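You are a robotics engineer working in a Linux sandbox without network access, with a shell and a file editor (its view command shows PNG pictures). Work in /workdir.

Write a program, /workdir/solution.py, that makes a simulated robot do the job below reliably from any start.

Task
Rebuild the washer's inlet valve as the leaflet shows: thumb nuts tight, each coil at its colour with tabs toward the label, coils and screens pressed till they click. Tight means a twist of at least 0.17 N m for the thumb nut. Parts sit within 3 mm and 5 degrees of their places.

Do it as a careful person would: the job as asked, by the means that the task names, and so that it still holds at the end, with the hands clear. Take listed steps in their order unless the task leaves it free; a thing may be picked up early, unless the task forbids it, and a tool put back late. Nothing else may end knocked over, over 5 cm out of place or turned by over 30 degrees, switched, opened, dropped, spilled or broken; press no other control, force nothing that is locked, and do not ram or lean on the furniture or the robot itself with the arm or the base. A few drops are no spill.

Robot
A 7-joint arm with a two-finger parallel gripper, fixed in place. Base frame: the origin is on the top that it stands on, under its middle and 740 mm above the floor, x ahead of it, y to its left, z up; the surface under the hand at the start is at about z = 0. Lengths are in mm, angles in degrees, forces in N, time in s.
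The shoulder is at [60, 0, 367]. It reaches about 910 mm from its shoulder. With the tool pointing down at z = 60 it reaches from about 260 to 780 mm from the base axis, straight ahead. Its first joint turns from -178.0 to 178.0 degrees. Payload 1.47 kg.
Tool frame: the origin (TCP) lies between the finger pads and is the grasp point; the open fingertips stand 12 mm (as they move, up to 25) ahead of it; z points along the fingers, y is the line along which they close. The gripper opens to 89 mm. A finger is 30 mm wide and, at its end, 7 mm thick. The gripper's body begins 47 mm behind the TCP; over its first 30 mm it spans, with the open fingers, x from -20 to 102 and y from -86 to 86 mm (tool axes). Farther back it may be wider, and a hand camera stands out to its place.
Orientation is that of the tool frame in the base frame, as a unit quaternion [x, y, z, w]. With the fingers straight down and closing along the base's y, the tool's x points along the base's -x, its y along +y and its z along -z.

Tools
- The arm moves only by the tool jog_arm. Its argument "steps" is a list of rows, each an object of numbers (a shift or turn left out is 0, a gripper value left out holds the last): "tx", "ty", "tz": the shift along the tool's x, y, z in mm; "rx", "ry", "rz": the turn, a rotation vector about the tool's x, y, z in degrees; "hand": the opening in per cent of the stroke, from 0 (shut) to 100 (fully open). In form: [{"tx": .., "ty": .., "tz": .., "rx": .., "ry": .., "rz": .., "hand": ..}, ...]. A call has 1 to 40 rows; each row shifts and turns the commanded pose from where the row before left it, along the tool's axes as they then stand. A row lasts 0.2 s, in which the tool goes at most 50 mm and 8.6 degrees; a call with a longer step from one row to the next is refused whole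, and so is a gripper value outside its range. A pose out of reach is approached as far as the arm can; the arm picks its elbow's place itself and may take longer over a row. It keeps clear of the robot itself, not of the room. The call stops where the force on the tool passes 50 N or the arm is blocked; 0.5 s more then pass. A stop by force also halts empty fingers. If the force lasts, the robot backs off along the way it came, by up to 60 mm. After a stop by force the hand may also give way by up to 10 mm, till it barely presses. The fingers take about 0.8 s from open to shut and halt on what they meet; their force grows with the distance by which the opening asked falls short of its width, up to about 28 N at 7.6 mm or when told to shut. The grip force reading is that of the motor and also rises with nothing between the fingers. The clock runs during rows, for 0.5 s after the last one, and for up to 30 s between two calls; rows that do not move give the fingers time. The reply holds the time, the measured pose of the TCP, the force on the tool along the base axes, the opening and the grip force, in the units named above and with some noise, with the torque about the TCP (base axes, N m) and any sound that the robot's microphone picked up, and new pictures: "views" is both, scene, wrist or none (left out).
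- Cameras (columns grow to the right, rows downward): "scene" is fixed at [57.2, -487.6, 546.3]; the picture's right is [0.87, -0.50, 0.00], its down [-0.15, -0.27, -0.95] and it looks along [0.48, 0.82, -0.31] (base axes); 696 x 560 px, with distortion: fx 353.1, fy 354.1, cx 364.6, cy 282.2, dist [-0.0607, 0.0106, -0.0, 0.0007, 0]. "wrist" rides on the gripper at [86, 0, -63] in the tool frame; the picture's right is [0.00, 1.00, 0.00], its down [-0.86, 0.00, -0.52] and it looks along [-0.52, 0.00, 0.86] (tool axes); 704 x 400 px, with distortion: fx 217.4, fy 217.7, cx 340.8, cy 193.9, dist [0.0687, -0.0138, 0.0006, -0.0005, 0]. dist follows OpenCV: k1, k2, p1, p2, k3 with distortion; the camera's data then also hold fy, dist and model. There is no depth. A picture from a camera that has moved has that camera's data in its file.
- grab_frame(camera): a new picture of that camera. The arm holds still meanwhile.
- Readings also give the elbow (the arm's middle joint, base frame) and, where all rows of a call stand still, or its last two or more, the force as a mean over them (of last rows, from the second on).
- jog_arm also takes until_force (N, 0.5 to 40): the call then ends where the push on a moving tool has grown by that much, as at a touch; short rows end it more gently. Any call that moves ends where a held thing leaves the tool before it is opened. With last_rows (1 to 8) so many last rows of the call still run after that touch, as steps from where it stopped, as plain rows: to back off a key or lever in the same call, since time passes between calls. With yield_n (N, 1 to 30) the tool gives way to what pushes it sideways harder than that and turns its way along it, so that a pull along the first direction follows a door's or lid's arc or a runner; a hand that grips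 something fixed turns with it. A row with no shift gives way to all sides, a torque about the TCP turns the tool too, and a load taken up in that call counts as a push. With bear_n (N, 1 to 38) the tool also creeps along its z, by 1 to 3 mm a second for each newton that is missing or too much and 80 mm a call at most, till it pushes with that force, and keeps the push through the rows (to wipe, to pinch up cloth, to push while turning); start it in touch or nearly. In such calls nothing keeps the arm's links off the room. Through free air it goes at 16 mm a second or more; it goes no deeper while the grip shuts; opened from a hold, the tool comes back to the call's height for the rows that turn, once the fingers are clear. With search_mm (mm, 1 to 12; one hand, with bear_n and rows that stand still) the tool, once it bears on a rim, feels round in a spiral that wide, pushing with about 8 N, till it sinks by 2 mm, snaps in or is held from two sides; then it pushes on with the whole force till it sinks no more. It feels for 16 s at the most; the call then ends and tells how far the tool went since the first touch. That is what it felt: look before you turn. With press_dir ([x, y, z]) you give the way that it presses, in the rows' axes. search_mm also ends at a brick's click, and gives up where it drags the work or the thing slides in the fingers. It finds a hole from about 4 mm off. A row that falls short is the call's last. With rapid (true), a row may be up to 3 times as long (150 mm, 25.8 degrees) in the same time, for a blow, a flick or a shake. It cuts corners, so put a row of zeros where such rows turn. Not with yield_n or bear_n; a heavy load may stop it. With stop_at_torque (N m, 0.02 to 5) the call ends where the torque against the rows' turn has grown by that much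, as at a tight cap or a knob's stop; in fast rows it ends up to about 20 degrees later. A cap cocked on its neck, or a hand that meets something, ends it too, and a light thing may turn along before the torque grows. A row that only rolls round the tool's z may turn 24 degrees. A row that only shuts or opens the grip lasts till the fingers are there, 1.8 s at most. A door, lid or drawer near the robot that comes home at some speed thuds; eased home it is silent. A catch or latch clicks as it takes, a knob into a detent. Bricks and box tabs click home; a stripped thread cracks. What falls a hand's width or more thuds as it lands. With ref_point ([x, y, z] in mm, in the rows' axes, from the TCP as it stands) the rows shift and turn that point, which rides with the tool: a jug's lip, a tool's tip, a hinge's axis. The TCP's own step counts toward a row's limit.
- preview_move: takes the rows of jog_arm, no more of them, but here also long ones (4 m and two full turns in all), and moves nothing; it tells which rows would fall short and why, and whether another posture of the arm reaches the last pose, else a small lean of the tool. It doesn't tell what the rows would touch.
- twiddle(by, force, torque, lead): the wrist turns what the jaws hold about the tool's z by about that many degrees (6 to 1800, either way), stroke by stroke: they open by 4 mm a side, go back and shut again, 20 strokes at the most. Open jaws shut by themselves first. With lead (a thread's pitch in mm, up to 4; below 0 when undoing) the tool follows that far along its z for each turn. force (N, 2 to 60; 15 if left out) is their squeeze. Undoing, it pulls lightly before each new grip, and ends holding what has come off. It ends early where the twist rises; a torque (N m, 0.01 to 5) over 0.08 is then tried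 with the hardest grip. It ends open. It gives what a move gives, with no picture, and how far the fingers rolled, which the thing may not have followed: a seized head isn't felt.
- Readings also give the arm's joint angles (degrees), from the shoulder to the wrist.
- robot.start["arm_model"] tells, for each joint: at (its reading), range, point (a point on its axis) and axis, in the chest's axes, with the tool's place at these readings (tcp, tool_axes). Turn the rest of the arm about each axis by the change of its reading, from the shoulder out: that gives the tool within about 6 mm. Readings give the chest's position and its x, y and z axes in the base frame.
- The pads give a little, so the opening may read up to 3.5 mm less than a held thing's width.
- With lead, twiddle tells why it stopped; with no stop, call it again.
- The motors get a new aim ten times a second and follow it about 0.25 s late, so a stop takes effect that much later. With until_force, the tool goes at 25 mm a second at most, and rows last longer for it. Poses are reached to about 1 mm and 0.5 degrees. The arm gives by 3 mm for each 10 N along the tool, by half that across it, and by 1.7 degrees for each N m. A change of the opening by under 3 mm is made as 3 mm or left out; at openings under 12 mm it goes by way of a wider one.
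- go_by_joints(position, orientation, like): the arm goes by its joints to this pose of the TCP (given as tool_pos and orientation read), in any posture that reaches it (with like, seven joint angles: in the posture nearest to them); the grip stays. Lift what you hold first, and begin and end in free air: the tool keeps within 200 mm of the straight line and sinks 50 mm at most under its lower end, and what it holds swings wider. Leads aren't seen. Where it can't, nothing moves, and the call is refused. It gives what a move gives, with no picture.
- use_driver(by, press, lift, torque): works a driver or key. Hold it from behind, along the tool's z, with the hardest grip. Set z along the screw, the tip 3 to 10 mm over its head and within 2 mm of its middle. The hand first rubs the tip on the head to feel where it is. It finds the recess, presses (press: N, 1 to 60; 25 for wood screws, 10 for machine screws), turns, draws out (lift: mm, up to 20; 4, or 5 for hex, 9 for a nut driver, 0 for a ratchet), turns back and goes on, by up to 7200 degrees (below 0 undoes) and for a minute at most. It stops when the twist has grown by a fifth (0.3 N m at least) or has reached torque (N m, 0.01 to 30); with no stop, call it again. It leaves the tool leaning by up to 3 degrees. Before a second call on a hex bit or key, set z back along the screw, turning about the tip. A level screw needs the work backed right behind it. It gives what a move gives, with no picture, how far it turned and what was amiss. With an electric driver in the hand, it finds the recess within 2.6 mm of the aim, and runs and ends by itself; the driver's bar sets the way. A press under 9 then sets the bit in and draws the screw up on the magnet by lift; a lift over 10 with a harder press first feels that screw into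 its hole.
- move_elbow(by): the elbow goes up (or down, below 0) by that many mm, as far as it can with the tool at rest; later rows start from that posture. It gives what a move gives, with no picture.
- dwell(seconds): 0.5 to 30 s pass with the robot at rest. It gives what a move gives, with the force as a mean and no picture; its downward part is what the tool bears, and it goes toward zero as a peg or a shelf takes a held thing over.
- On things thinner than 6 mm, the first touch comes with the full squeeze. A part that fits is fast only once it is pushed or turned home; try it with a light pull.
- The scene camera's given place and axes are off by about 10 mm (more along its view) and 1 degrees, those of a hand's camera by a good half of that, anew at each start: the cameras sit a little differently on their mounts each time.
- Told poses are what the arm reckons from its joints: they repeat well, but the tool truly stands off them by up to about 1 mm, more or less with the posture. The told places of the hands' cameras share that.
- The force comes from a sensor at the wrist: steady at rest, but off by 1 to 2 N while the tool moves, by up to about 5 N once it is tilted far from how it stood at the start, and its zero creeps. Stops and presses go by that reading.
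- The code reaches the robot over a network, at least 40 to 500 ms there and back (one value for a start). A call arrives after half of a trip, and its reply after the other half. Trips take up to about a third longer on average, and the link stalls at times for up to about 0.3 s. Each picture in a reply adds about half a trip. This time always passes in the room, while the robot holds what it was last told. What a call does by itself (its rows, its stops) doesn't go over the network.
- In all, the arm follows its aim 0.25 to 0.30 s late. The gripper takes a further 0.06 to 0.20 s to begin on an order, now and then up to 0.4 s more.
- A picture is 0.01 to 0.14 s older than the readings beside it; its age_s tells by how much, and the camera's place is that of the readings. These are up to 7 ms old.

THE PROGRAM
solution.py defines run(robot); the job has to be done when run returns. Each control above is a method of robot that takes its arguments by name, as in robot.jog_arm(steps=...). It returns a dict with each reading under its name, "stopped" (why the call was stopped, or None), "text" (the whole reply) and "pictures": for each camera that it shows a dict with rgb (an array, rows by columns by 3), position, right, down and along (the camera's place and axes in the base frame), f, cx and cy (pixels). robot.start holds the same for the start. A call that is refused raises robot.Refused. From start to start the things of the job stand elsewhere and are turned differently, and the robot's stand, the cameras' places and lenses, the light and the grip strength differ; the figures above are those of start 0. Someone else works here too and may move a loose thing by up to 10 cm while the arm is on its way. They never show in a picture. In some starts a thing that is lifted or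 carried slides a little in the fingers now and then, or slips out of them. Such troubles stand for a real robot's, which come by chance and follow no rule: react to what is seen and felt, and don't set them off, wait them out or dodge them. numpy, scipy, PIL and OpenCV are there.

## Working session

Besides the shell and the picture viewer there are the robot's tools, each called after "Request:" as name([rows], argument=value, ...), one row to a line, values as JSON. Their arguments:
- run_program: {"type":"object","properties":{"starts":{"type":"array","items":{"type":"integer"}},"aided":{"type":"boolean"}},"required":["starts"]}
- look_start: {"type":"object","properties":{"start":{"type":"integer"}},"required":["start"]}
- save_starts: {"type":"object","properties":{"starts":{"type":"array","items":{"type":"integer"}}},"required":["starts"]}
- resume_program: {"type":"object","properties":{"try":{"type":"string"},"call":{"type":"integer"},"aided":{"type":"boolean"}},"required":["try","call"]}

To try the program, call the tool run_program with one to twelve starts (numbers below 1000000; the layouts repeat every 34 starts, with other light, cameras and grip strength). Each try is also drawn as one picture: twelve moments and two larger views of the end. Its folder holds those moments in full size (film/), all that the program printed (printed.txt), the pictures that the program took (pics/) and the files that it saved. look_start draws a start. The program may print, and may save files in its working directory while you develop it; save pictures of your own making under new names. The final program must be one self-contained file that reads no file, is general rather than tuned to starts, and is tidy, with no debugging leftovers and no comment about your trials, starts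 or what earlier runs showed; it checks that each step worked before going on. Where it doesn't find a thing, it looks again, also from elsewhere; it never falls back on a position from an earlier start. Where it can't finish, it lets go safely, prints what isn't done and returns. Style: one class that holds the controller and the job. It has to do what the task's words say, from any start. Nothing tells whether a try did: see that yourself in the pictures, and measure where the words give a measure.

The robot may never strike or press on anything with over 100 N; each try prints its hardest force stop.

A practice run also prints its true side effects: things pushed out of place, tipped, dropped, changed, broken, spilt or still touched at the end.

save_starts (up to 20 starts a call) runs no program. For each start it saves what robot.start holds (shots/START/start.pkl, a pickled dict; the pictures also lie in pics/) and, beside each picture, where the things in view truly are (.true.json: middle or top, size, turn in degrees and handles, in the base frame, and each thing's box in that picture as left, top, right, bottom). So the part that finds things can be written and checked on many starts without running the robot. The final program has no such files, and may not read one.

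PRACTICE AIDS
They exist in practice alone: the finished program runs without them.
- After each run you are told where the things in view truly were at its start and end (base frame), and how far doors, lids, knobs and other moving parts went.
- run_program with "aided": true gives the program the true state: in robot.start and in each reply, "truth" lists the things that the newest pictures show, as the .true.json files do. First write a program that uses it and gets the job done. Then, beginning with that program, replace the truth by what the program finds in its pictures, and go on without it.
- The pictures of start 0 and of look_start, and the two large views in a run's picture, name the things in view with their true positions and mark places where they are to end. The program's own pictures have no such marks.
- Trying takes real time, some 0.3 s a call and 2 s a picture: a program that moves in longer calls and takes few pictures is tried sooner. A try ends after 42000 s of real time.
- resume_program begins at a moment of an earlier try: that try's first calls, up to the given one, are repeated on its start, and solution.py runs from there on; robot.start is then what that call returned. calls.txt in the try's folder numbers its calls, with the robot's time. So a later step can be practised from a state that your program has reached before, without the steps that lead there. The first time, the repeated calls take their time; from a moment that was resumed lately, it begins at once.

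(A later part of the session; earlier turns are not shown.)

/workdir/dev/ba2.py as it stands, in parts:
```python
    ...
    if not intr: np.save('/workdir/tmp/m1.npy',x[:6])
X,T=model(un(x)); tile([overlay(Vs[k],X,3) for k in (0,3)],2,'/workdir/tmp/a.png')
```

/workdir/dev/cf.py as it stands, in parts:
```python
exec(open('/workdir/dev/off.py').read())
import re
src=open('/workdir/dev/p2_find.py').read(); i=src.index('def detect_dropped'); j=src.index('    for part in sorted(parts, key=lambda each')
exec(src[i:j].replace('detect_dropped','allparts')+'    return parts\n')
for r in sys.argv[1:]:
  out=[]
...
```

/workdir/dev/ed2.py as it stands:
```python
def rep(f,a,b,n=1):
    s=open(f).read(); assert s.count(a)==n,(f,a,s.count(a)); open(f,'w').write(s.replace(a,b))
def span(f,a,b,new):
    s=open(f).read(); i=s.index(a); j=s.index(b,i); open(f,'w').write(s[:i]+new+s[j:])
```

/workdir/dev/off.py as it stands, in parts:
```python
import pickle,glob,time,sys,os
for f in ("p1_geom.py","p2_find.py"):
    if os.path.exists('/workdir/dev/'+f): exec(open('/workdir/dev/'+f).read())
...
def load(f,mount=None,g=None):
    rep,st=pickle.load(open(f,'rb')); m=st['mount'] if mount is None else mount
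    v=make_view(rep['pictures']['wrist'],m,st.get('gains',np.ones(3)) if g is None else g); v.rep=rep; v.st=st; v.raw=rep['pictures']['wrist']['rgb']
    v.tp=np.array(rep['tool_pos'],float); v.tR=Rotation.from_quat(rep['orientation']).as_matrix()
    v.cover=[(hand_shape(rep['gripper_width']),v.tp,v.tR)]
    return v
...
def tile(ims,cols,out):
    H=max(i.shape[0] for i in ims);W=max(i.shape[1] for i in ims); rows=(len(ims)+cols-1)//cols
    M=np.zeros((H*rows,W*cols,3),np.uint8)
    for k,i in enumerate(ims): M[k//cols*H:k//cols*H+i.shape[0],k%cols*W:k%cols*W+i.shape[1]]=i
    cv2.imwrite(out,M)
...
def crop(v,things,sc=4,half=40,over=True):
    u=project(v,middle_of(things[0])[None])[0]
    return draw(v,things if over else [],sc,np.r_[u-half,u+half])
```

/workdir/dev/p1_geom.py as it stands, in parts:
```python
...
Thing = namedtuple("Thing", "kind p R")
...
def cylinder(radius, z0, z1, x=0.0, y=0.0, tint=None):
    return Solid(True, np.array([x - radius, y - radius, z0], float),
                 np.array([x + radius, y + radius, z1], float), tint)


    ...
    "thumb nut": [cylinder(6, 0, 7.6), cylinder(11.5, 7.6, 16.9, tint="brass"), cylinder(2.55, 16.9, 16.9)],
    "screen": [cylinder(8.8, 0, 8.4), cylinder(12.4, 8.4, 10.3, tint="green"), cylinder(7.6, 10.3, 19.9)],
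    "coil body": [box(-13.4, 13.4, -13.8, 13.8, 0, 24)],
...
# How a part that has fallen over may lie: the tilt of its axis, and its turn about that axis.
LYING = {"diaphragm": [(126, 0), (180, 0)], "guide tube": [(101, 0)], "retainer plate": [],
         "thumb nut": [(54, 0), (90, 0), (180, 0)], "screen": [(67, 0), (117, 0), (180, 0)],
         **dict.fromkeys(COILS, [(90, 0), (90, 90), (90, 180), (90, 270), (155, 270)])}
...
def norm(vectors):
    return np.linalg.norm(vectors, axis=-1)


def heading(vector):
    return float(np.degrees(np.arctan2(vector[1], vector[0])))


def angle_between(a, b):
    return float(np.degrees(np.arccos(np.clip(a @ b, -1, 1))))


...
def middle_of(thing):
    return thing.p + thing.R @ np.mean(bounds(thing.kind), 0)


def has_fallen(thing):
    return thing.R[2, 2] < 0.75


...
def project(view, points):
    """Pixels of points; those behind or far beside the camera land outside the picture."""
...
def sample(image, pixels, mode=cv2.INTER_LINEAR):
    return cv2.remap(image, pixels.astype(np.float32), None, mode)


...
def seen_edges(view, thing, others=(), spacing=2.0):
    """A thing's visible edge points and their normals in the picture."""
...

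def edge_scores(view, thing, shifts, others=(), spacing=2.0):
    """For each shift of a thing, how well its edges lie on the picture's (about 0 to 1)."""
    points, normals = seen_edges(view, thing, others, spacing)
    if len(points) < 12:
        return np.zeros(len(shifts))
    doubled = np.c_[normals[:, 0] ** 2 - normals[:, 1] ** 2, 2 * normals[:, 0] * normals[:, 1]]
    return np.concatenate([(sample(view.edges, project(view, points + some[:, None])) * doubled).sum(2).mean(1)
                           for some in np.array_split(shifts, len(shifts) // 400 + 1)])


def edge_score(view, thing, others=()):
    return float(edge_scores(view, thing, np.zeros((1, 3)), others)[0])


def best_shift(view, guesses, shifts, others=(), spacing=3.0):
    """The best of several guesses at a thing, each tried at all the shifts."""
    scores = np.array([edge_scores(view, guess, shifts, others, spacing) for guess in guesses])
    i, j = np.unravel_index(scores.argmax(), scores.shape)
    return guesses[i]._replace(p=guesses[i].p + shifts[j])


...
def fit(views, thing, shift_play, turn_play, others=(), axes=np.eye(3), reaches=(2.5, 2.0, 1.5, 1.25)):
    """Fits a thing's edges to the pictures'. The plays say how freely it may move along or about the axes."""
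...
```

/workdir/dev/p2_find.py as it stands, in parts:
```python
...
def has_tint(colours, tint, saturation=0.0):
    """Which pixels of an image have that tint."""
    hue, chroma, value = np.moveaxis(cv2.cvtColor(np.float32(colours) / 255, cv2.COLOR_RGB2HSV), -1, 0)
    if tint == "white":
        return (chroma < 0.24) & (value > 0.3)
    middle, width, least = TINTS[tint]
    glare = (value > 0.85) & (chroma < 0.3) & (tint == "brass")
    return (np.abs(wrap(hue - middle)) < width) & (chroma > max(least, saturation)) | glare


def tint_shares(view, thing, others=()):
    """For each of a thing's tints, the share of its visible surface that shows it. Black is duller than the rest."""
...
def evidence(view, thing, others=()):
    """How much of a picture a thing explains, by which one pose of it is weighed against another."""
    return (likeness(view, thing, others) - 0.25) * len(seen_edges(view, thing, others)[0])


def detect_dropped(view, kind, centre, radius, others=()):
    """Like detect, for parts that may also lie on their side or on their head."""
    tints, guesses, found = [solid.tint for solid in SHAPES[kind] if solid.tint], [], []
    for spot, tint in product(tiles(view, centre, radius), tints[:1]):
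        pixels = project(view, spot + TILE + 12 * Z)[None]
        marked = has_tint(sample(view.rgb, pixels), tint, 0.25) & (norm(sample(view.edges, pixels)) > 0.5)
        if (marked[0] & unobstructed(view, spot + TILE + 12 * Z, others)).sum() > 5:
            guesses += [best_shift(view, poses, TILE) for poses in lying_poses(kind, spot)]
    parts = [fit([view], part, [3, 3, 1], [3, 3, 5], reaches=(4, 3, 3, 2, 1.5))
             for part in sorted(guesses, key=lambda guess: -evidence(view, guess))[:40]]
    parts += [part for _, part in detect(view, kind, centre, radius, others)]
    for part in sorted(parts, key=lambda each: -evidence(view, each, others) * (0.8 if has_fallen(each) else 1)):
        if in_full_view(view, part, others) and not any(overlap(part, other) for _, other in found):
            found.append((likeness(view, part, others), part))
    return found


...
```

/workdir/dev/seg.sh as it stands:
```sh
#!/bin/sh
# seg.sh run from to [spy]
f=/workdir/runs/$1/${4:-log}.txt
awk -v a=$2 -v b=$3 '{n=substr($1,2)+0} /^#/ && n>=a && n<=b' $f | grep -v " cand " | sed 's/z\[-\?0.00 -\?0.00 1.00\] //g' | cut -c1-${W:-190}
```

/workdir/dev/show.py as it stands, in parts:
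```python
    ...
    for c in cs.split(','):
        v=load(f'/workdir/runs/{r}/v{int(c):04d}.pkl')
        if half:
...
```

```bash
cd /workdir/dev && W=220 ./seg.sh 021_start128 133 147 spy; W=200 ./seg.sh 021_start127 90 104 spy; grep "^#9[4-9] \|^#10[0-9] " ../runs/021_start127/log.txt | cut -c1-100 | head -20
```

```text
#133 262.3 jog_arm until_force=7 n=4 tz=-20.0 -> [359.3, 60.3, 50.4] F[0.5, 0.4, -0.1] T[-0.06, 0.06, -0.01] w22.2 g22.5  
#134 266.0 jog_arm n=7 tx=14.48 tz=-32.52 ry=56.0 -> [359.5, 60.6, 79.8] F[0.2, 0.2, -0.1] T[-0.01, 0.04, -0.02] w22.2 g22.5  {'out of reach, approached as far as the arm can': 'row 6 (row 6: joint 5 at its end (1 is at 
#135 267.1 jog_arm n=1 hand=37 -> [359.3, 60.6, 79.5] F[0.3, 0.2, 0.3] T[-0.01, 0.04, -0.02] w32.8 g0.1  
#136 269.4 jog_arm until_force=7 n=6 tz=-30.0 -> [351.4, 59.4, 86.9] F[0.2, 0.0, 0.0] T[0.01, 0.01, -0.01] w32.8 g0.1  {'out of reach, approached as far as the arm can': "row 3 (row 3: the arm would meet the robot's body
#137 270.4 jog_arm n=2 tx=27.69 ty=-0.12 tz=-28.86 -> [351.5, 59.4, 86.9] F[0.3, 0.0, -0.1] T[0.02, 0.01, -0.01] w32.8 g0.0  {'out of reach, approached as far as the arm can': "row 1 (row 1: the arm would meet the robot'
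#138 271.4 jog_arm views=wrist n=1 -> [351.5, 59.4, 86.9] F[0.2, 0.0, -0.1] T[0.02, 0.01, 0.0] w32.8 g0.0  
#139 280.6 jog_arm until_force=7 n=9 tz=-45.0 -> [351.5, 59.4, 86.9] F[0.2, 0.1, -0.1] T[0.02, 0.0, -0.02] w32.8 g0.0  {'out of reach, approached as far as the arm can': "row 1 (row 1: the arm would meet the robot's body
#140 295.0 jog_arm n=5 tz=-131.43 -> [351.5, 59.4, 86.9] F[0.2, 0.1, -0.1] T[0.02, 0.0, -0.01] w32.8 g0.1  {'out of reach, approached as far as the arm can': "row 1 (row 1: the arm would meet the robot's body; short by 2
#141 296.6 jog_arm n=5 tz=-131.43 -> [351.5, 59.4, 86.9] F[0.2, 0.2, 0.0] T[0.0, 0.01, -0.03] w32.8 g0.0  {'out of reach, approached as far as the arm can': "row 1 (row 1: the arm would meet the robot's body; short by 26
#142 323.3 jog_arm n=7 tz=-200.72 -> [351.5, 59.4, 86.9] F[0.1, 0.0, -0.1] T[0.02, -0.01, -0.01] w32.8 g0.0  {'out of reach, approached as far as the arm can': "row 1 (row 1: the arm would meet the robot's body; short by
#143 324.4 jog_arm n=3 tz=-76.0 -> [351.5, 59.4, 86.9] F[0.2, 0.1, -0.1] T[0.01, 0.0, -0.01] w32.8 g0.1  {'out of reach, approached as far as the arm can': "row 1 (row 1: the arm would meet the robot's body; short by 25.
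#144 327.9 jog_arm n=5 tz=-131.43 -> [351.5, 59.4, 86.9] F[0.2, 0.1, 0.0] T[0.02, 0.01, -0.01] w32.8 g0.0  {'out of reach, approached as far as the arm can': "row 1 (row 1: the arm would meet the robot's body; short by 2
#145 330.7 jog_arm n=3 tz=-76.0 -> [351.5, 59.4, 86.9] F[0.2, 0.1, 0.0] T[0.01, 0.01, -0.02] w32.8 g0.1  {'out of reach, approached as far as the arm can': "row 1 (row 1: the arm would meet the robot's body; short by 25.
#146 338.2 jog_arm until_force=7 n=9 tz=-45.0 -> [351.5, 59.4, 86.9] F[0.1, 0.1, 0.0] T[0.01, 0.01, -0.02] w32.8 g0.1  {'out of reach, approached as far as the arm can': "row 1 (row 1: the arm would meet the robot's body
#147 339.1 jog_arm until_force=7 n=13 tz=-60.0 -> [351.5, 59.4, 86.9] F[0.2, 0.1, 0.1] T[0.01, 0.02, -0.02] w32.8 g0.0  {'out of reach, approached as far as the arm can': "row 1 (row 1: the arm would meet the robot's bod
#90 173.5 jog_arm n=7 tx=6.64 tz=-14.91 ry=56.0 -> [336.2, 222.9, 70.7] F[-0.3, -0.3, 0.9] T[-0.02, 0.07, 0.05] w16.0 g26.1  
#91 174.7 jog_arm n=1 hand=29 -> [336.5, 222.6, 70.2] F[-0.5, -0.5, 0.7] T[0.01, 0.05, 0.05] w25.6 g0.0  
#92 176.4 jog_arm until_force=7 n=6 tz=-30.0 -> [320.2, 216.9, 81.8] F[-0.3, -0.1, 0.7] T[-0.02, 0.06, 0.0] w25.6 g0.0  {'out of reach, approached as far as the arm can': "row 5 (row 5: the arm would 
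#93 177.9 jog_arm n=2 tx=33.16 ty=0.01 tz=-22.38 -> [320.6, 216.5, 122.3] F[-0.3, -0.3, 0.5] T[0.0, 0.02, 0.02] w25.6 g0.1  
#94 178.8 jog_arm views=wrist n=1 -> [320.3, 216.7, 121.8] F[-0.4, -0.2, 0.6] T[-0.01, 0.04, 0.01] w25.6 g0.0  
#95 180.0 jog_arm n=2 tz=-38.15 -> [317.9, 216.4, 122.9] F[-0.3, -0.1, 0.8] T[-0.03, 0.08, 0.0] w25.6 g0.2  {'out of reach, approached as far as the arm can': "row 1 (row 1: the arm would meet the rob
#96 181.1 jog_arm n=15 tz=-429.47 -> [318.0, 216.3, 122.8] F[-0.1, 0.0, 1.0] T[-0.04, 0.11, 0.0] w25.6 g0.0  {'out of reach, approached as far as the arm can': "row 1 (row 1: the arm would meet the ro
#97 182.1 jog_arm n=2 tz=-36.36 -> [318.0, 216.3, 122.8] F[-0.1, 0.2, 0.9] T[-0.05, 0.1, -0.02] w25.6 g0.1  {'out of reach, approached as far as the arm can': "row 1 (row 1: the arm would meet the rob
#98 183.1 jog_arm n=2 tz=-36.36 -> [318.0, 216.3, 122.8] F[-0.2, -0.1, 0.9] T[-0.03, 0.1, 0.01] w25.6 g0.0  {'out of reach, approached as far as the arm can': "row 1 (row 1: the arm would meet the rob
#99 184.1 jog_arm n=15 tz=-429.65 -> [318.0, 216.3, 122.8] F[-0.2, 0.0, 0.7] T[-0.04, 0.07, -0.01] w25.6 g0.1  {'out of reach, approached as far as the arm can': "row 1 (row 1: the arm would meet the 
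#100 185.2 jog_arm n=2 tz=-36.36 -> [318.0, 216.3, 122.8] F[-0.4, 0.1, 0.8] T[-0.04, 0.08, -0.03] w25.6 g0.0  {'out of reach, approached as far as the arm can': "row 1 (row 1: the arm would meet the r
#101 186.2 jog_arm n=2 tz=-36.36 -> [318.0, 216.3, 122.8] F[-0.2, -0.1, 0.8] T[-0.02, 0.09, 0.0] w25.6 g0.1  {'out of reach, approached as far as the arm can': "row 1 (row 1: the arm would meet the ro
#102 187.2 jog_arm n=2 tz=-36.36 -> [318.0, 216.3, 122.8] F[-0.3, -0.1, 1.0] T[-0.03, 0.09, 0.0] w25.6 g0.0  {'out of reach, approached as far as the arm can': "row 1 (row 1: the arm would meet the ro
#103 188.2 jog_arm n=2 tz=-36.36 -> [318.0, 216.3, 122.8] F[-0.2, 0.0, 0.8] T[-0.03, 0.08, 0.0] w25.6 g0.1  {'out of reach, approached as far as the arm can': "row 1 (row 1: the arm would meet the rob
#104 189.2 jog_arm n=2 tz=-36.36 -> [318.0, 216.3, 122.8] F[-0.1, -0.1, 0.9] T[-0.03, 0.1, 0.0] w25.6 g0.1  {'out of reach, approached as far as the arm can': "row 1 (row 1: the arm would meet the rob
#94 DROPPED
#94       TRUE inlet screen [363.0, 233.0, 9.0] y-18.0 t0 [-2.0, 21.0]
```

```bash
cd /workdir/dev && for s in 125 128 130; do ls ../runs/021_start$s/v*.pkl | sed 's/.*v0//; s/.pkl//' | awk '$1>85' | head -24 | tr '\n' ' '; echo; done; grep "cand" ../runs/021_start125/log.txt | grep "^#9[0-9] \|^#14[0-9] " | grep "screen\|nut" | cut -c1-100;  grep "cand" ../runs/021_start130/log.txt | grep "^#8[7-9] \|^#90 \|^#13[6-9] \|^#14[0-4] " | grep "screen\|nut" | cut -c1-100; W=200 ./seg.sh 021_start130 134 142 spy; W=200 ./seg.sh 021_start130 272 290 spy
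```

```text
088 091 093 098 100 102 108 113 118 120 126 128 130 138 
088 091 093 098 100 102 108 113 118 120 126 128 130 138 
086 089 091 096 098 100 106 111 116 118 124 126 128 136 224 226 232 239 243 246 251 253 255 263 
#91    cand 0.76 <screen [259.64 -666.79 3.44] t0 yaw-0.0>
#91    cand 0.51 <thumb nut [313.83 -688.09 3.44] t0 yaw-0.0>
#93    cand 0.74 <screen [259.56 -666.88 3.44] t0 yaw-0.0>
#89    cand 0.82 <screen [348.95 -660.31 0.64] t0 yaw-0.0>
#134 243.0 jog_arm until_force=7 n=7 tz=-30.0 -> [300.8, -157.1, 96.9] F[0.2, 0.2, -0.1] T[-0.02, 0.01, -0.03] w33.2 g0.1  
#135 244.1 jog_arm n=2 tx=28.11 ty=0.08 tz=-28.45 -> [300.5, -157.8, 136.5] F[0.3, 0.0, -0.3] T[-0.03, 0.0, -0.03] w33.2 g0.0  
#136 245.0 jog_arm views=wrist n=1 -> [300.9, -157.8, 136.5] F[0.1, -0.1, -0.2] T[-0.01, -0.01, -0.01] w33.2 g0.1  
#137 246.1 jog_arm n=14 tz=-419.49 -> [293.3, -152.2, 146.6] F[-0.1, 0.2, -0.4] T[-0.04, -0.04, -0.02] w33.2 g0.1  {'out of reach, approached as far as the arm can': "row 1 (row 1: the arm would meet 
#138 247.1 jog_arm n=14 tz=-406.33 -> [293.5, -152.3, 146.5] F[-0.3, -0.1, -0.2] T[0.0, -0.06, 0.02] w33.2 g0.1  {'out of reach, approached as far as the arm can': "row 1 (row 1: the arm would meet th
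#139 248.1 jog_arm n=7 tz=-209.55 -> [293.5, -152.3, 146.5] F[-0.2, -0.1, -0.3] T[0.0, -0.04, 0.01] w33.2 g0.1  {'out of reach, approached as far as the arm can': "row 1 (row 1: the arm would meet the
#140 249.1 jog_arm n=14 tz=-406.26 -> [293.5, -152.3, 146.5] F[-0.2, 0.1, -0.3] T[-0.02, -0.05, 0.0] w33.2 g0.1  {'out of reach, approached as far as the arm can': "row 1 (row 1: the arm would meet th
#141 250.1 jog_arm n=14 tz=-406.26 -> [293.5, -152.3, 146.5] F[-0.1, -0.1, -0.1] T[0.0, -0.02, 0.0] w33.2 g0.1  {'out of reach, approached as far as the arm can': "row 1 (row 1: the arm would meet the
#142 251.1 jog_arm n=7 tz=-209.55 -> [293.5, -152.3, 146.5] F[-0.5, 0.2, -0.3] T[-0.04, -0.07, 0.0] w33.2 g0.2  {'out of reach, approached as far as the arm can': "row 1 (row 1: the arm would meet the
#272 515.6 jog_arm views=wrist n=1 -> [368.1, -536.0, 52.8] F[0.2, 0.1, 0.0] T[0.0, 0.03, -0.03] w40.8 g0.1  
#273 517.8 jog_arm until_force=5 n=6 tx=-0.25 ty=0.38 tz=26.47 rx=0.21 rz=-0.13 -> [379.5, -555.0, 38.0] F[-0.1, 0.0, 0.3] T[0.03, 0.02, 0.01] w40.4 g0.1  
#274 518.6 jog_arm views=wrist n=1 -> [379.3, -554.9, 38.1] F[0.1, 0.0, 0.2] T[0.02, 0.03, -0.01] w40.8 g0.0  
#275 520.3 jog_arm until_force=5 n=4 tx=0.01 ty=-0.03 tz=17.97 rx=-0.01 -> [387.5, -568.4, 28.6] F[0.0, 0.0, -0.3] T[-0.05, -0.01, -0.01] w40.8 g0.1  
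#276 521.1 jog_arm views=wrist n=1 -> [387.3, -568.5, 28.5] F[-0.3, -0.1, -0.1] T[-0.01, -0.03, 0.04] w40.8 g0.0  
#277 522.2 jog_arm until_force=5 n=1 tx=-0.18 ty=0.05 tz=0.33 rx=0.14 rz=-0.09 -> [387.3, -568.5, 28.5] F[-0.3, 0.3, -0.1] T[-0.04, -0.02, 0.01] w40.8 g0.0  
#278 523.4 jog_arm n=1 hand=18 -> [386.6, -568.5, 28.5] F[-0.1, 0.1, -0.1] T[-0.04, -0.02, 0.0] w24.8 g22.6  
#279 524.9 jog_arm until_force=7 n=4 tz=-20.0 -> [377.6, -553.6, 39.0] F[-0.3, 0.0, -0.4] T[-0.04, -0.03, 0.02] w24.8 g22.6  
#280 529.4 jog_arm n=21 tz=-616.33 -> [220.1, -289.5, 232.3] F[-0.1, 0.0, -0.2] T[-0.01, 0.0, 0.0] w24.8 g22.8  {'out of reach, approached as far as the arm can': 'row 13 (row 13: joint 4, 6 at its en
#281 530.8 jog_arm until_force=7 n=9 tz=-45.0 -> [220.1, -289.8, 233.2] F[-0.1, 0.3, 0.2] T[0.01, 0.02, -0.01] w24.8 g22.3  {'out of reach, approached as far as the arm can': 'row 1 (row 1: joint 4, 6
#282 532.0 jog_arm n=1 hand=39 -> [219.6, -289.8, 233.2] F[-0.3, 0.1, 0.2] T[0.01, 0.0, 0.01] w34.8 g0.0  {'heard': 'thud'}
#283 532.9 jog_arm until_force=7 n=7 tz=-30.0 -> [219.4, -289.9, 234.2] F[-0.2, -0.3, -0.2] T[0.0, -0.01, 0.03] w34.8 g0.1  {'out of reach, approached as far as the arm can': 'row 1 (row 1: joint 4, 6
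#284 533.9 jog_arm n=9 tz=-246.12 -> [219.0, -288.9, 234.9] F[0.0, 0.0, -0.4] T[-0.04, -0.01, -0.02] w34.8 g0.0  {'out of reach, approached as far as the arm can': 'row 1 (row 1: joint 4, 6 at its end
#285 534.9 jog_arm n=9 tz=-244.81 -> [219.0, -289.0, 234.8] F[-0.2, -0.1, -0.3] T[-0.03, -0.02, 0.01] w34.8 g0.1  {'out of reach, approached as far as the arm can': 'row 1 (row 1: joint 4, 6 at its en
#286 536.0 jog_arm n=9 tz=-244.4 -> [219.0, -288.9, 236.1] F[-0.4, 0.1, -0.2] T[-0.04, -0.03, 0.02] w34.8 g0.1  {'out of reach, approached as far as the arm can': 'row 1 (row 1: joint 4, 6 at its end 
#287 537.0 jog_arm n=9 tz=-242.56 -> [218.9, -289.0, 236.0] F[-0.2, 0.0, -0.1] T[-0.02, 0.0, 0.0] w34.8 g0.1  {'out of reach, approached as far as the arm can': 'row 1 (row 1: joint 4, 6 at its end (1
#288 538.0 jog_arm n=9 tz=-242.56 -> [219.1, -289.3, 236.8] F[-0.3, -0.2, -0.1] T[0.0, -0.01, 0.03] w34.8 g0.0  {'out of reach, approached as far as the arm can': 'row 1 (row 1: joint 4, 6 at its end 
#289 539.0 jog_arm n=9 tz=-241.07 -> [218.3, -289.2, 237.9] F[0.0, 0.2, -0.1] T[-0.03, 0.01, -0.03] w34.8 g0.0  {'out of reach, approached as far as the arm can': 'row 1 (row 1: joint 4, 6 at its end 
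#290 539.9 jog_arm n=8 tz=-235.16 -> [218.3, -289.1, 237.9] F[-0.2, 0.2, -0.2] T[-0.04, -0.01, 0.0] w34.8 g0.1  {'out of reach, approached as far as the arm can': 'row 1 (row 1: joint 4, 6 at its end 
```

```bash
cd /workdir/dev && cat > dd.py <<'E'
exec(open('/workdir/dev/off.py').read())
src=open('/workdir/dev/p2_find.py').read(); i=src.index('def detect_dropped'); j=src.index('    for part in sorted(parts, key=lambda each')
exec(src[i:j].replace('detect_dropped','allparts')+'    return parts\n')
ims=[]
for a in sys.argv[1:]:
    r,k,cs=a.split(':')
    for c in cs.split(','):
        v=load(f'/workdir/runs/{r}/v{int(c):04d}.pkl'); valve=Thing(*v.st['valve'])
        T=[t for t in v.rep['truth'] if t['name'].endswith(k) and t['tilt']>20]
        if not T: print(a,c,'no truth'); continue
        cc=np.r_[T[0]['centre'][:2],valve.p[2]+5]
        P=sorted([(evidence(v,x),edge_score(v,x),x) for x in allparts(v,k,cc,0,[])],key=lambda x:-x[0])
        print(r,c,T[0]['centre'],T[0]['tilt'],'range',round(norm(v.p-cc)),' | '.join(f"{e:.0f} {s:.2f} {np.round(tint_shares(v,x),2)} t{angle_between(x.R[:,2],Z):.0f} a{heading(x.R[:,2]):.0f}" for e,s,x in P[:3]))
        x=P[0][2] if P else Thing(k,cc,np.eye(3)); h=int(np.clip(7000/norm(v.p-cc),15,60))
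        ims+=[cv2.resize(crop(v,[x],8,h,o),(300,300)) for o in (False,True)]
tile(ims,6,'/tmp/a.png')
E
python3 dd.py 021_start125:screen:88,91,93,98 021_start128:screen:88,91,98 021_start130:screen:89,96,251 "021_start125:thumb nut:138" "021_start130:thumb nut:136"
```

```text
021_start125 88 [260.0, -621.0, 16.0] 63 range 249 27 0.48 [0.93] t116 a-69 | 25 0.47 [0.53] t179 a110 | 24 0.46 [0.58] t179 a96
021_start125 91 [260.0, -621.0, 16.0] 63 range 253 10 0.33 [1.] t68 a107 | 10 0.33 [1.] t116 a-72 | -10 0.19 [0.43] t117 a71
021_start125 93 [260.0, -621.0, 16.0] 63 range 253 9 0.32 [1.] t68 a107 | 8 0.31 [1.] t116 a-72 | -3 0.24 [0.47] t67 a-48
021_start125 98 [260.0, -621.0, 16.0] 63 range 200 28 0.51 [0.83] t64 a111 | 20 0.45 [0.5] t67 a-98 | 19 0.44 [0.53] t117 a69
021_start128 88 [642.0, -271.0, 9.0] 63 range 261 28 0.50 [1.] t65 a132 | 28 0.49 [1.] t115 a-49 | 25 0.50 [0.47] t179 a-56
021_start128 91 [642.0, -271.0, 9.0] 63 range 261 8 0.32 [0.6] t67 a-10 | 7 0.31 [1.] t116 a-49 | 6 0.36 [0.43] t117 a-160
021_start128 98 [642.0, -271.0, 9.0] 63 range 208 23 0.58 [0.88] t64 a137 | 19 0.49 [0.46] t116 a152 | 18 0.54 [0.43] t65 a-46
021_start130 89 [346.0, -614.0, 14.0] 63 range 245 10 0.33 [1.] t67 a111 | 5 0.30 [0.57] t0 a101 | 2 0.26 [1.] t117 a-69
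021_start130 96 [346.0, -614.0, 14.0] 63 range 192 29 0.52 [0.92] t64 a114 | 21 0.45 [0.5] t117 a99 | 20 0.44 [0.5] t68 a-97
021_start130 251 [325.0, -579.0, 12.0] 114 range 190 43 0.64 [1.] t114 a106 | 37 0.61 [1.] t65 a-69 | 19 0.43 [0.56] t179 a-27
021_start125 138 [290.0, -185.0, 13.0] 58 range 193 40 0.74 [1.] t57 a149 | 22 0.51 [0.94] t51 a-88 | 20 0.49 [1.] t55 a21
021_start130 136 [311.0, -164.0, 9.0] 180 range 239 36 0.65 [0.94] t179 a2 | 36 0.65 [0.94] t179 a2 | 35 0.63 [0.94] t179 a-11
```

View /tmp/a.png

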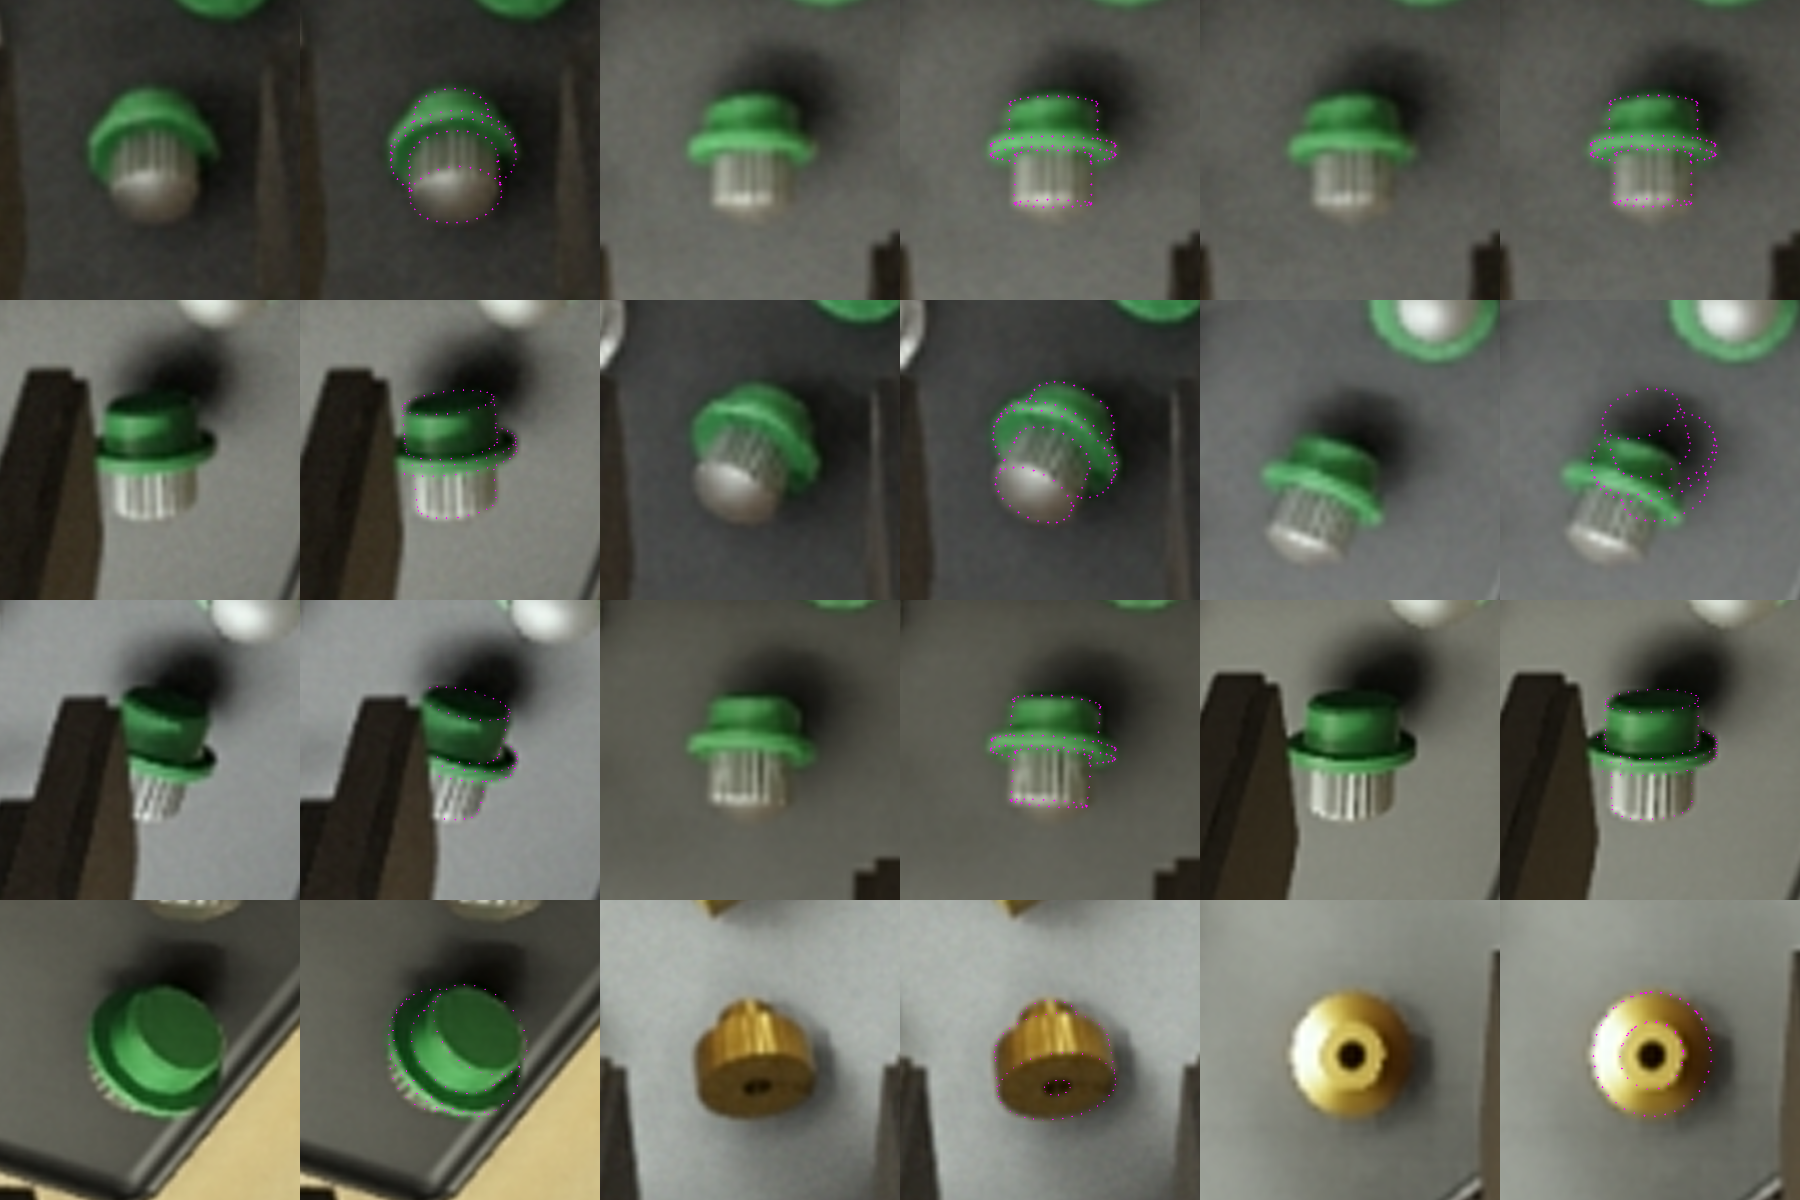

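```bash
cd /workdir/dev && grep "cand" ../runs/021_start130/log.txt | grep -v " t0 " | cut -c1-90 | head -30; cat > fp.py <<'E'
exec(open('/workdir/dev/off.py').read())
ims=[]
for r,c,k in [('021_start130',224,'thumb nut'),('021_start130',226,'thumb nut'),('021_start130',232,'thumb nut'),('021_start130',243,'thumb nut'),('021_start130',266,'guide tube'),('021_start130',243,'guide tube')]:
    f=f'/workdir/runs/{r}/v{c:04d}.pkl'
    if not os.path.exists(f): f=sorted(x for x in glob.glob(f'/workdir/runs/{r}/v*.pkl') if x>f)[0]
    v=load(f); valve=Thing(*v.st['valve']); ray=v.R[:,2]; cc=v.p+ray*(valve.p[2]+5-v.p[2])/ray[2]; t0=time.time()
    for s,x in detect_dropped(v,k,cc,170,[valve]):
        if s>.38 and has_fallen(x):
            print(f[-8:],k,round(s,2),round(evidence(v,x)),x.p,round(angle_between(x.R[:,2],Z)),round(time.time()-t0)); im=crop(v,[x],6,25); ims.append(cv2.resize(im,(200,200)))
tile(ims,8,'/tmp/a.png')
E
python3 fp.py
```

```text
#224    cand 0.55 <thumb nut [474.54 -542.12 11.91] t89 yaw12.6>
#224    cand 0.54 <thumb nut [490.62 -645.42 11.90] t89 yaw7.9>
#224    cand 0.52 <thumb nut [484.53 -605.06 11.91] t88 yaw7.9>
#224    cand 0.50 <thumb nut [311.74 -163.96 17.72] t179 yaw90.0>
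#224    cand 0.43 <thumb nut [509.74 -670.57 12.35] t91 yaw4.5>
#224    cand 0.41 <thumb nut [-76.62 -344.01 12.25] t90 yaw88.9>
#226    cand 0.49 <screen [351.86 -625.56 8.52] t65 yaw111.1>
#226    cand 0.44 <thumb nut [485.47 -688.21 5.97] t58 yaw-86.0>
#226    cand 0.44 <thumb nut [481.34 -478.83 6.59] t63 yaw101.1>
#226    cand 0.43 <thumb nut [486.23 -663.99 13.15] t97 yaw-170.6>
#226    cand 0.41 <thumb nut [368.38 -510.58 13.24] t97 yaw98.1>
#243    cand 0.53 <thumb nut [324.39 -539.89 12.12] t90 yaw98.1>
#243    cand 0.52 <thumb nut [379.54 -531.46 12.17] t90 yaw98.1>
#243    cand 0.49 <thumb nut [403.28 -527.83 12.17] t90 yaw-77.2>
#243    cand 0.48 <thumb nut [425.80 -509.02 12.14] t90 yaw97.5>
#243    cand 0.47 <thumb nut [502.30 -610.62 11.21] t84 yaw-169.4>
#243    cand 0.46 <thumb nut [504.99 -628.42 11.18] t84 yaw-168.8>
#243    cand 0.43 <thumb nut [467.33 -542.94 13.00] t96 yaw-171.2>
#243    cand 0.43 <thumb nut [463.19 -503.32 12.11] t90 yaw-82.1>
#243    cand 0.42 <thumb nut [351.97 -545.09 12.22] t90 yaw-81.4>
#246    cand 0.52 <thumb nut [489.06 -629.39 12.64] t93 yaw-171.3>
#246    cand 0.50 <thumb nut [488.84 -527.29 11.66] t87 yaw-170.7>
#246    cand 0.50 <thumb nut [384.37 -514.16 11.56] t86 yaw-82.5>
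#246    cand 0.49 <thumb nut [481.30 -578.62 12.72] t93 yaw-170.8>
#246    cand 0.49 <thumb nut [493.64 -558.72 11.65] t87 yaw-170.3>
#246    cand 0.49 <thumb nut [499.56 -597.89 11.64] t87 yaw-170.6>
#246    cand 0.46 <thumb nut [319.55 -524.11 11.73] t86 yaw-81.0>
#246    cand 0.45 <screen [327.24 -588.69 16.43] t116 yaw-71.8>
#246    cand 0.44 <thumb nut [383.88 -501.48 11.81] t87 yaw102.0>
#246    cand 0.43 <thumb nut [356.45 -543.30 12.77] t94 yaw-81.4>
0224.pkl thumb nut 0.54 36 [ 475.57 -548.76   11.88] 88 8
0224.pkl thumb nut 0.52 30 [ 471.74 -522.63   11.88] 88 8
0224.pkl thumb nut 0.41 15 [ 388.56 -507.62   12.46] 92 8
0224.pkl thumb nut 0.4 13 [ 465.83 -488.79   12.5 ] 92 8
0224.pkl thumb nut 0.41 17 [ 424.48 -467.38   12.15] 90 8
0226.pkl thumb nut 0.45 19 [ 410.72 -699.49    5.94] 58 11
0226.pkl thumb nut 0.45 19 [ 441.8  -694.8     5.97] 58 11
0226.pkl thumb nut 0.43 17 [ 491.26 -687.24    5.97] 58 11
0226.pkl thumb nut 0.46 19 [ 479.07 -479.39    6.53] 63 11
0226.pkl thumb nut 0.43 16 [ 486.03 -662.63   13.14] 97 11
0226.pkl thumb nut 0.4 16 [ 500.79 -683.55   12.14] 90 11
0226.pkl thumb nut 0.39 16 [ 457.31 -372.75   12.19] 90 11
0226.pkl thumb nut 0.39 16 [ 492.27 -446.54   11.93] 88 11
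0232.pkl thumb nut 0.5 25 [ 400.89 -714.38   11.41] 85 10
0232.pkl thumb nut 0.48 24 [ 419.16 -711.58   11.37] 85 10
0232.pkl thumb nut 0.48 23 [ 374.6  -718.38   11.44] 85 10
0232.pkl thumb nut 0.46 21 [ 469.13 -703.97   11.53] 85 10
0232.pkl thumb nut 0.47 20 [ 490.61 -725.47   12.82] 95 10
0232.pkl thumb nut 0.47 20 [ 454.89 -730.89   12.81] 95 10
0232.pkl thumb nut 0.39 14 [ 604.42 -791.99    5.41] 54 10
0232.pkl thumb nut 0.38 14 [ 611.34 -755.16    5.12] 51 10
0243.pkl thumb nut 0.53 30 [ 321.98 -540.26   12.06] 90 8
0243.pkl thumb nut 0.52 28 [ 351.61 -535.72   12.12] 90 8
0243.pkl thumb nut 0.49 25 [ 370.72 -517.46   12.21] 90 8
0243.pkl thumb nut 0.49 24 [ 420.68 -509.84   12.09] 90 8
0243.pkl thumb nut 0.5 23 [ 474.36 -455.95   13.18] 97 8
0243.pkl thumb nut 0.47 23 [ 501.69 -606.6    11.2 ] 84 8
0243.pkl thumb nut 0.46 22 [ 508.09 -648.64   11.28] 84 8
0243.pkl thumb nut 0.45 20 [ 393.42 -566.     17.66] 178 8
0243.pkl thumb nut 0.44 18 [ 458.9  -494.55   12.13] 90 8
0243.pkl thumb nut 0.42 17 [ 463.92 -527.97   12.09] 90 8
0266.pkl guide tube 0.71 50 [ 396.21 -583.28   13.06] 100 9
0266.pkl guide tube 0.47 36 [ 496.05 -631.7    15.1 ] 106 9
0266.pkl guide tube 0.45 34 [ 488.43 -581.7    15.16] 106 9
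```

View /tmp/a.png

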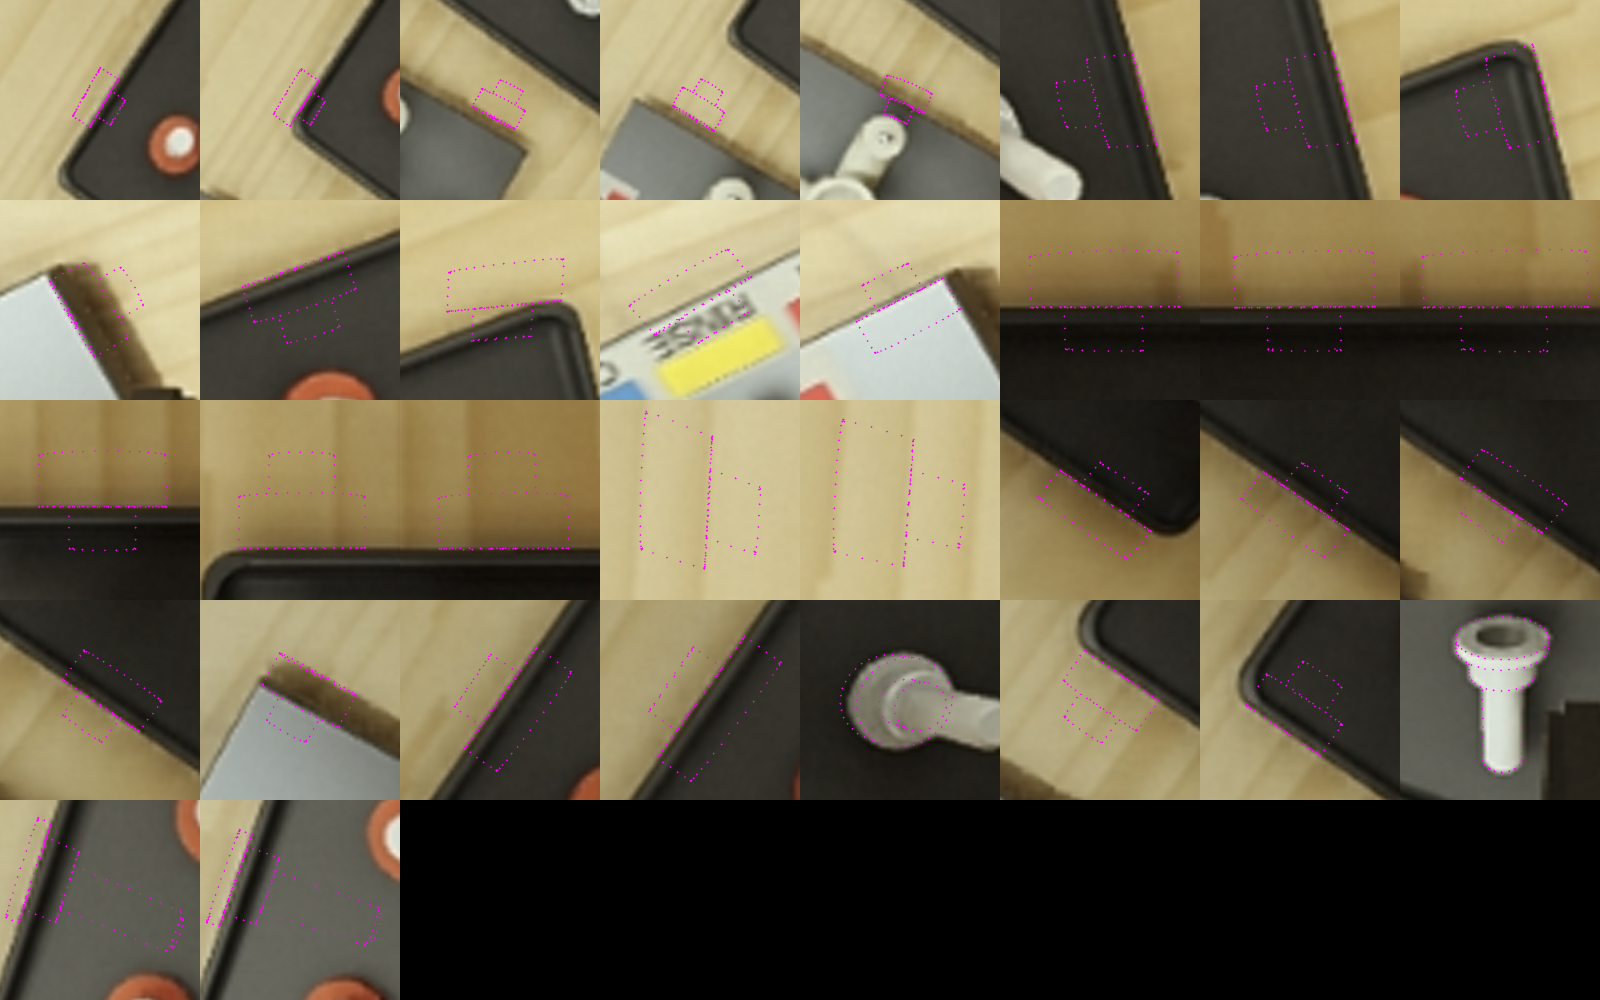

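```bash
cd /workdir/dev && cat > e33.py <<'E'
from ed2 import *
f='p1_geom.py'
span(f,'def edge_scores','def best_shift','''def edge_scores(view, thing, shifts, others=(), spacing=2.0, crosswise=False):
    """For each shift of a thing, how well its edges, or those across most others, lie on the picture's (0 to 1)."""
    points, normals = seen_edges(view, thing, others, spacing)
    doubled = np.c_[normals[:, 0] ** 2 - normals[:, 1] ** 2, 2 * normals[:, 0] * normals[:, 1]]
    if crosswise:
        across = doubled @ doubled.sum(0) < 0
        points, doubled = points[across], doubled[across]
    if len(points) < 12:
        return np.zeros(len(shifts))
    return np.concatenate([(sample(view.edges, project(view, points + some[:, None])) * doubled).sum(2).mean(1)
                           for some in np.array_split(shifts, len(shifts) // 400 + 1)])


def edge_score(view, thing, others=(), crosswise=False):
    return float(edge_scores(view, thing, np.zeros((1, 3)), others, 1.0 if crosswise else 2.0, crosswise)[0])


''')
rep(f,'''    "screen": [cylinder(8.8, 0, 8.4), cylinder(12.4, 8.4, 10.3, tint="green"), cylinder(7.6, 10.3, 19.9)],''',
'''    "screen": [cylinder(12.4, 8.4, 10.3, tint="green"), cylinder(8.8, 0, 8.4, tint="green"),
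               cylinder(7.6, 10.3, 19.9, tint="grey")],''')
rep(f,'''"guide tube": [(101, 0)]''','''"guide tube": [(100, 0)]''')
rep(f,'''[(54, 0), (90, 0), (180, 0)], "screen": [(67, 0), (117, 0), (180, 0)]''','''[(57, 0), (90, 0), (180, 0)], "screen": [(64, 0), (115, 0), (180, 0)]''')
f='p2_find.py'
rep(f,'''        return (chroma < 0.24) & (value > 0.3)
''','''        return (chroma < 0.24) & (value > 0.3)
    if tint == "grey":
        return chroma < 0.35
''')
E
python3 e33.py; cat > fp.py <<'E'
exec(open('/workdir/dev/off.py').read())
src=open('/workdir/dev/p2_find.py').read(); i=src.index('def detect_dropped'); j=src.index('    for part in sorted(parts, key=lambda each')
cases=[('021_start130','thumb nut',(224,226,232,243,136)),('021_start130','guide tube',(266,243,272)),('021_start125','thumb nut',(138,)),('021_start125','screen',(88,91,98)),('021_start128','screen',(88,91)),('021_start130','screen',(89,251,246)),('020_start118','thumb nut',(269,306,312)),('018_start102','thumb nut',(439,445,456)),('018_start123','thumb nut',(393,399,413,419)),('021_start129','guide tube',(160,)),('018_start123','yellow coil',(566,572,578,590)),('019_start111','blue coil',(304,310,316)),('019_start111','yellow coil',(247,253))]
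for r,k,cs in cases[int(sys.argv[1])::2]:
  for c in cs:
    f=f'/workdir/runs/{r}/v{c:04d}.pkl'
    if not os.path.exists(f): f=sorted(x for x in glob.glob(f'/workdir/runs/{r}/v*.pkl') if x>f)[0]
    v=load(f); valve=Thing(*v.st['valve']); ray=v.R[:,2]; cc=v.p+ray*(valve.p[2]+5-v.p[2])/ray[2]; t0=time.time()
    T=[t for t in v.rep['truth'] if t['name'].endswith(k) and t['tilt']>20]; o=[]
    for s,x in detect_dropped(v,k,cc,170,[valve]):
        true=[t for t in T if norm((t['centre']-middle_of(x))[:2])<10]
        if (s>.38 and has_fallen(x)) or true:
            o.append(f"{s:.2f}/{edge_score(v,x,crosswise=True):.2f}"+(f"*t{angle_between(x.R[:,2],Z):.0f}T{true[0]['tilt']}" if true else ''))
    print(r[-3:],f[-7:-4],k[:3],len(T),f'{time.time()-t0:.0f}s',' '.join(o),flush=True)
E
(python3 fp.py 0 > /tmp/o1 & python3 fp.py 1 > /tmp/o2; wait); cat /tmp/o1 /tmp/o2
```

```text
130 224 thu 1 8s 0.54/-0.63 0.52/-0.45 0.41/-0.37 0.41/-0.20 0.40/-0.14 0.41/-0.34
130 226 thu 1 11s 0.51/-0.56 0.43/-0.15 0.43/-0.21 0.43/0.13 0.43/-0.37 0.40/-0.35 0.44/-0.25 0.39/-0.45 0.39/0.07
130 232 thu 1 10s 0.50/-0.24 0.48/-0.27 0.48/-0.24 0.47/-0.23 0.46/-0.13 0.47/0.05
130 243 thu 1 8s 0.53/-0.33 0.52/-0.32 0.49/-0.30 0.49/-0.38 0.50/-0.24 0.47/-0.47 0.46/-0.46 0.53/0.28 0.44/0.04 0.42/-0.12
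130 136 thu 1 8s 0.64/0.54*t179T180 0.53/0.57 0.54/-0.39 0.38/-0.23
125 138 thu 1 12s 0.74/0.71*t58T58 0.51/0.52 0.40/0.38
128 088 scr 1 2s 0.54/0.50*t62T63
128 091 scr 1 2s 0.32/0.08*t63T63
118 269 thu 1 7s 0.59/-0.15 0.48/0.03*t89T90 0.51/-0.21 0.49/-0.19 0.48/0.23 0.43/-0.18
118 306 thu 1 7s 0.58/-0.41 0.57/-0.36 0.54/-0.27 0.53/-0.05 0.48/-0.18 0.47/0.38*t179T90 0.44/0.52
118 312 thu 1 6s 0.51/-0.11 0.53/0.69*t91T90 0.43/0.05 0.50/0.65 0.39/-0.01 0.41/0.59
123 393 thu 1 5s 0.55/-0.02 0.52/0.70*t58T90 0.48/-0.17 0.46/0.63 0.42/-0.25 0.39/-0.42 0.41/0.35
123 399 thu 1 2s 0.58/0.65*t90T90 0.52/-0.12
123 413 thu 1 5s 0.85/0.83*t0T180 0.51/-0.13 0.49/-0.20 0.46/0.60 0.42/0.17
123 419 thu 1 4s 0.76/0.87*t180T180 0.43/0.38
123 567 yel 1 5s 0.57/0.45
123 572 yel 1 6s 0.77/0.80*t90T90
123 578 yel 1 4s 0.63/0.80*t90T90
123 591 yel 1 6s 0.57/0.32
111 248 yel 1 6s 0.63/0.55*t89T90 0.41/0.16
111 253 yel 1 11s 0.63/0.54
130 266 gui 1 9s 0.71/0.78*t100T100
130 243 gui 0 6s 
130 272 gui 1 7s 0.54/0.61*t100T100
125 088 scr 1 2s 0.49/0.51*t63T63
125 091 scr 1 2s 0.34/0.16*t65T63
125 098 scr 1 2s 0.52/0.39*t63T63
130 089 scr 1 2s 0.33/0.18*t65T63
130 251 scr 2 2s 0.62/0.55*t113T114 0.40/0.44*t63T64
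130 246 scr 2 1s 0.43/0.41*t115T114 0.25/0.10*t64T64
102 439 thu 1 7s 0.52/-0.21 0.47/0.45*t0T90 0.41/-0.19 0.47/-0.35 0.42/0.01 0.38/-0.05 0.38/-0.35
102 445 thu 1 5s 0.55/0.48*t90T90 0.51/-0.22 0.46/-0.26 0.44/-0.24 0.40/0.13 0.39/0.13
102 456 thu 1 5s 0.52/-0.22 0.51/0.48*t90T90 0.48/-0.27 0.47/-0.27 0.45/0.21 0.43/0.09 0.39/-0.51
129 160 gui 1 9s 0.51/-0.12 0.46/-0.04 0.41/-0.12
111 310 blu 1 9s 0.67/0.68*t90T91
111 310 blu 1 9s 0.67/0.68*t90T91
111 316 blu 1 7s 0.59/0.52*t92T91
```

```bash
cd /workdir/dev && cat > e34.py <<'E'
from ed2 import *
f='p2_find.py'
rep(f,'''    parts = [fit([view], part, [3, 3, 1], [3, 3, 5], reaches=(4, 3, 3, 2, 1.5))
             for part in sorted(guesses, key=lambda guess: -evidence(view, guess))[:40]]
''','''    guesses = [guess for guess in guesses if edge_score(view, guess, crosswise=True) > 0]
    parts = [fit([view], guess, [3, 3, 1], [3, 3, 5], reaches=(3, 2, 2, 1.5))
             for guess in sorted(guesses, key=lambda guess: -evidence(view, guess))[:40]]
    parts = [part for part in parts if edge_score(view, part, crosswise=True) > 0.25]
''')
E
python3 e34.py; cat > fp2.py <<'E'
exec(open('/workdir/dev/off.py').read())
cases=[('021_start130','thumb nut',(243,136)),('021_start125','thumb nut',(138,)),('020_start118','thumb nut',(269,306,312)),('018_start102','thumb nut',(439,)),('018_start123','thumb nut',(393,413,419)),('021_start129','guide tube',(160,)),('018_start123','yellow coil',(566,590))]
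ims=[]
for r,k,cs in cases:
  for c in cs:
    f=f'/workdir/runs/{r}/v{c:04d}.pkl'
    if not os.path.exists(f): f=sorted(x for x in glob.glob(f'/workdir/runs/{r}/v*.pkl') if x>f)[0]
    v=load(f); valve=Thing(*v.st['valve']); ray=v.R[:,2]; cc=v.p+ray*(valve.p[2]+5-v.p[2])/ray[2]; t0=time.time()
    for s,x in detect_dropped(v,k,cc,170,[valve]):
        if s>.4 and (has_fallen(x) or s<.6 or c==413):
            im=cv2.resize(crop(v,[x],6,25),(200,200)); cv2.putText(im,f'{c} {s:.2f} t{angle_between(x.R[:,2],Z):.0f}',(2,12),0,.45,(0,255,0),1); ims.append(im)
tile(ims,8,'/tmp/a.png')
E
python3 fp2.py
```

```text
(no output)
```

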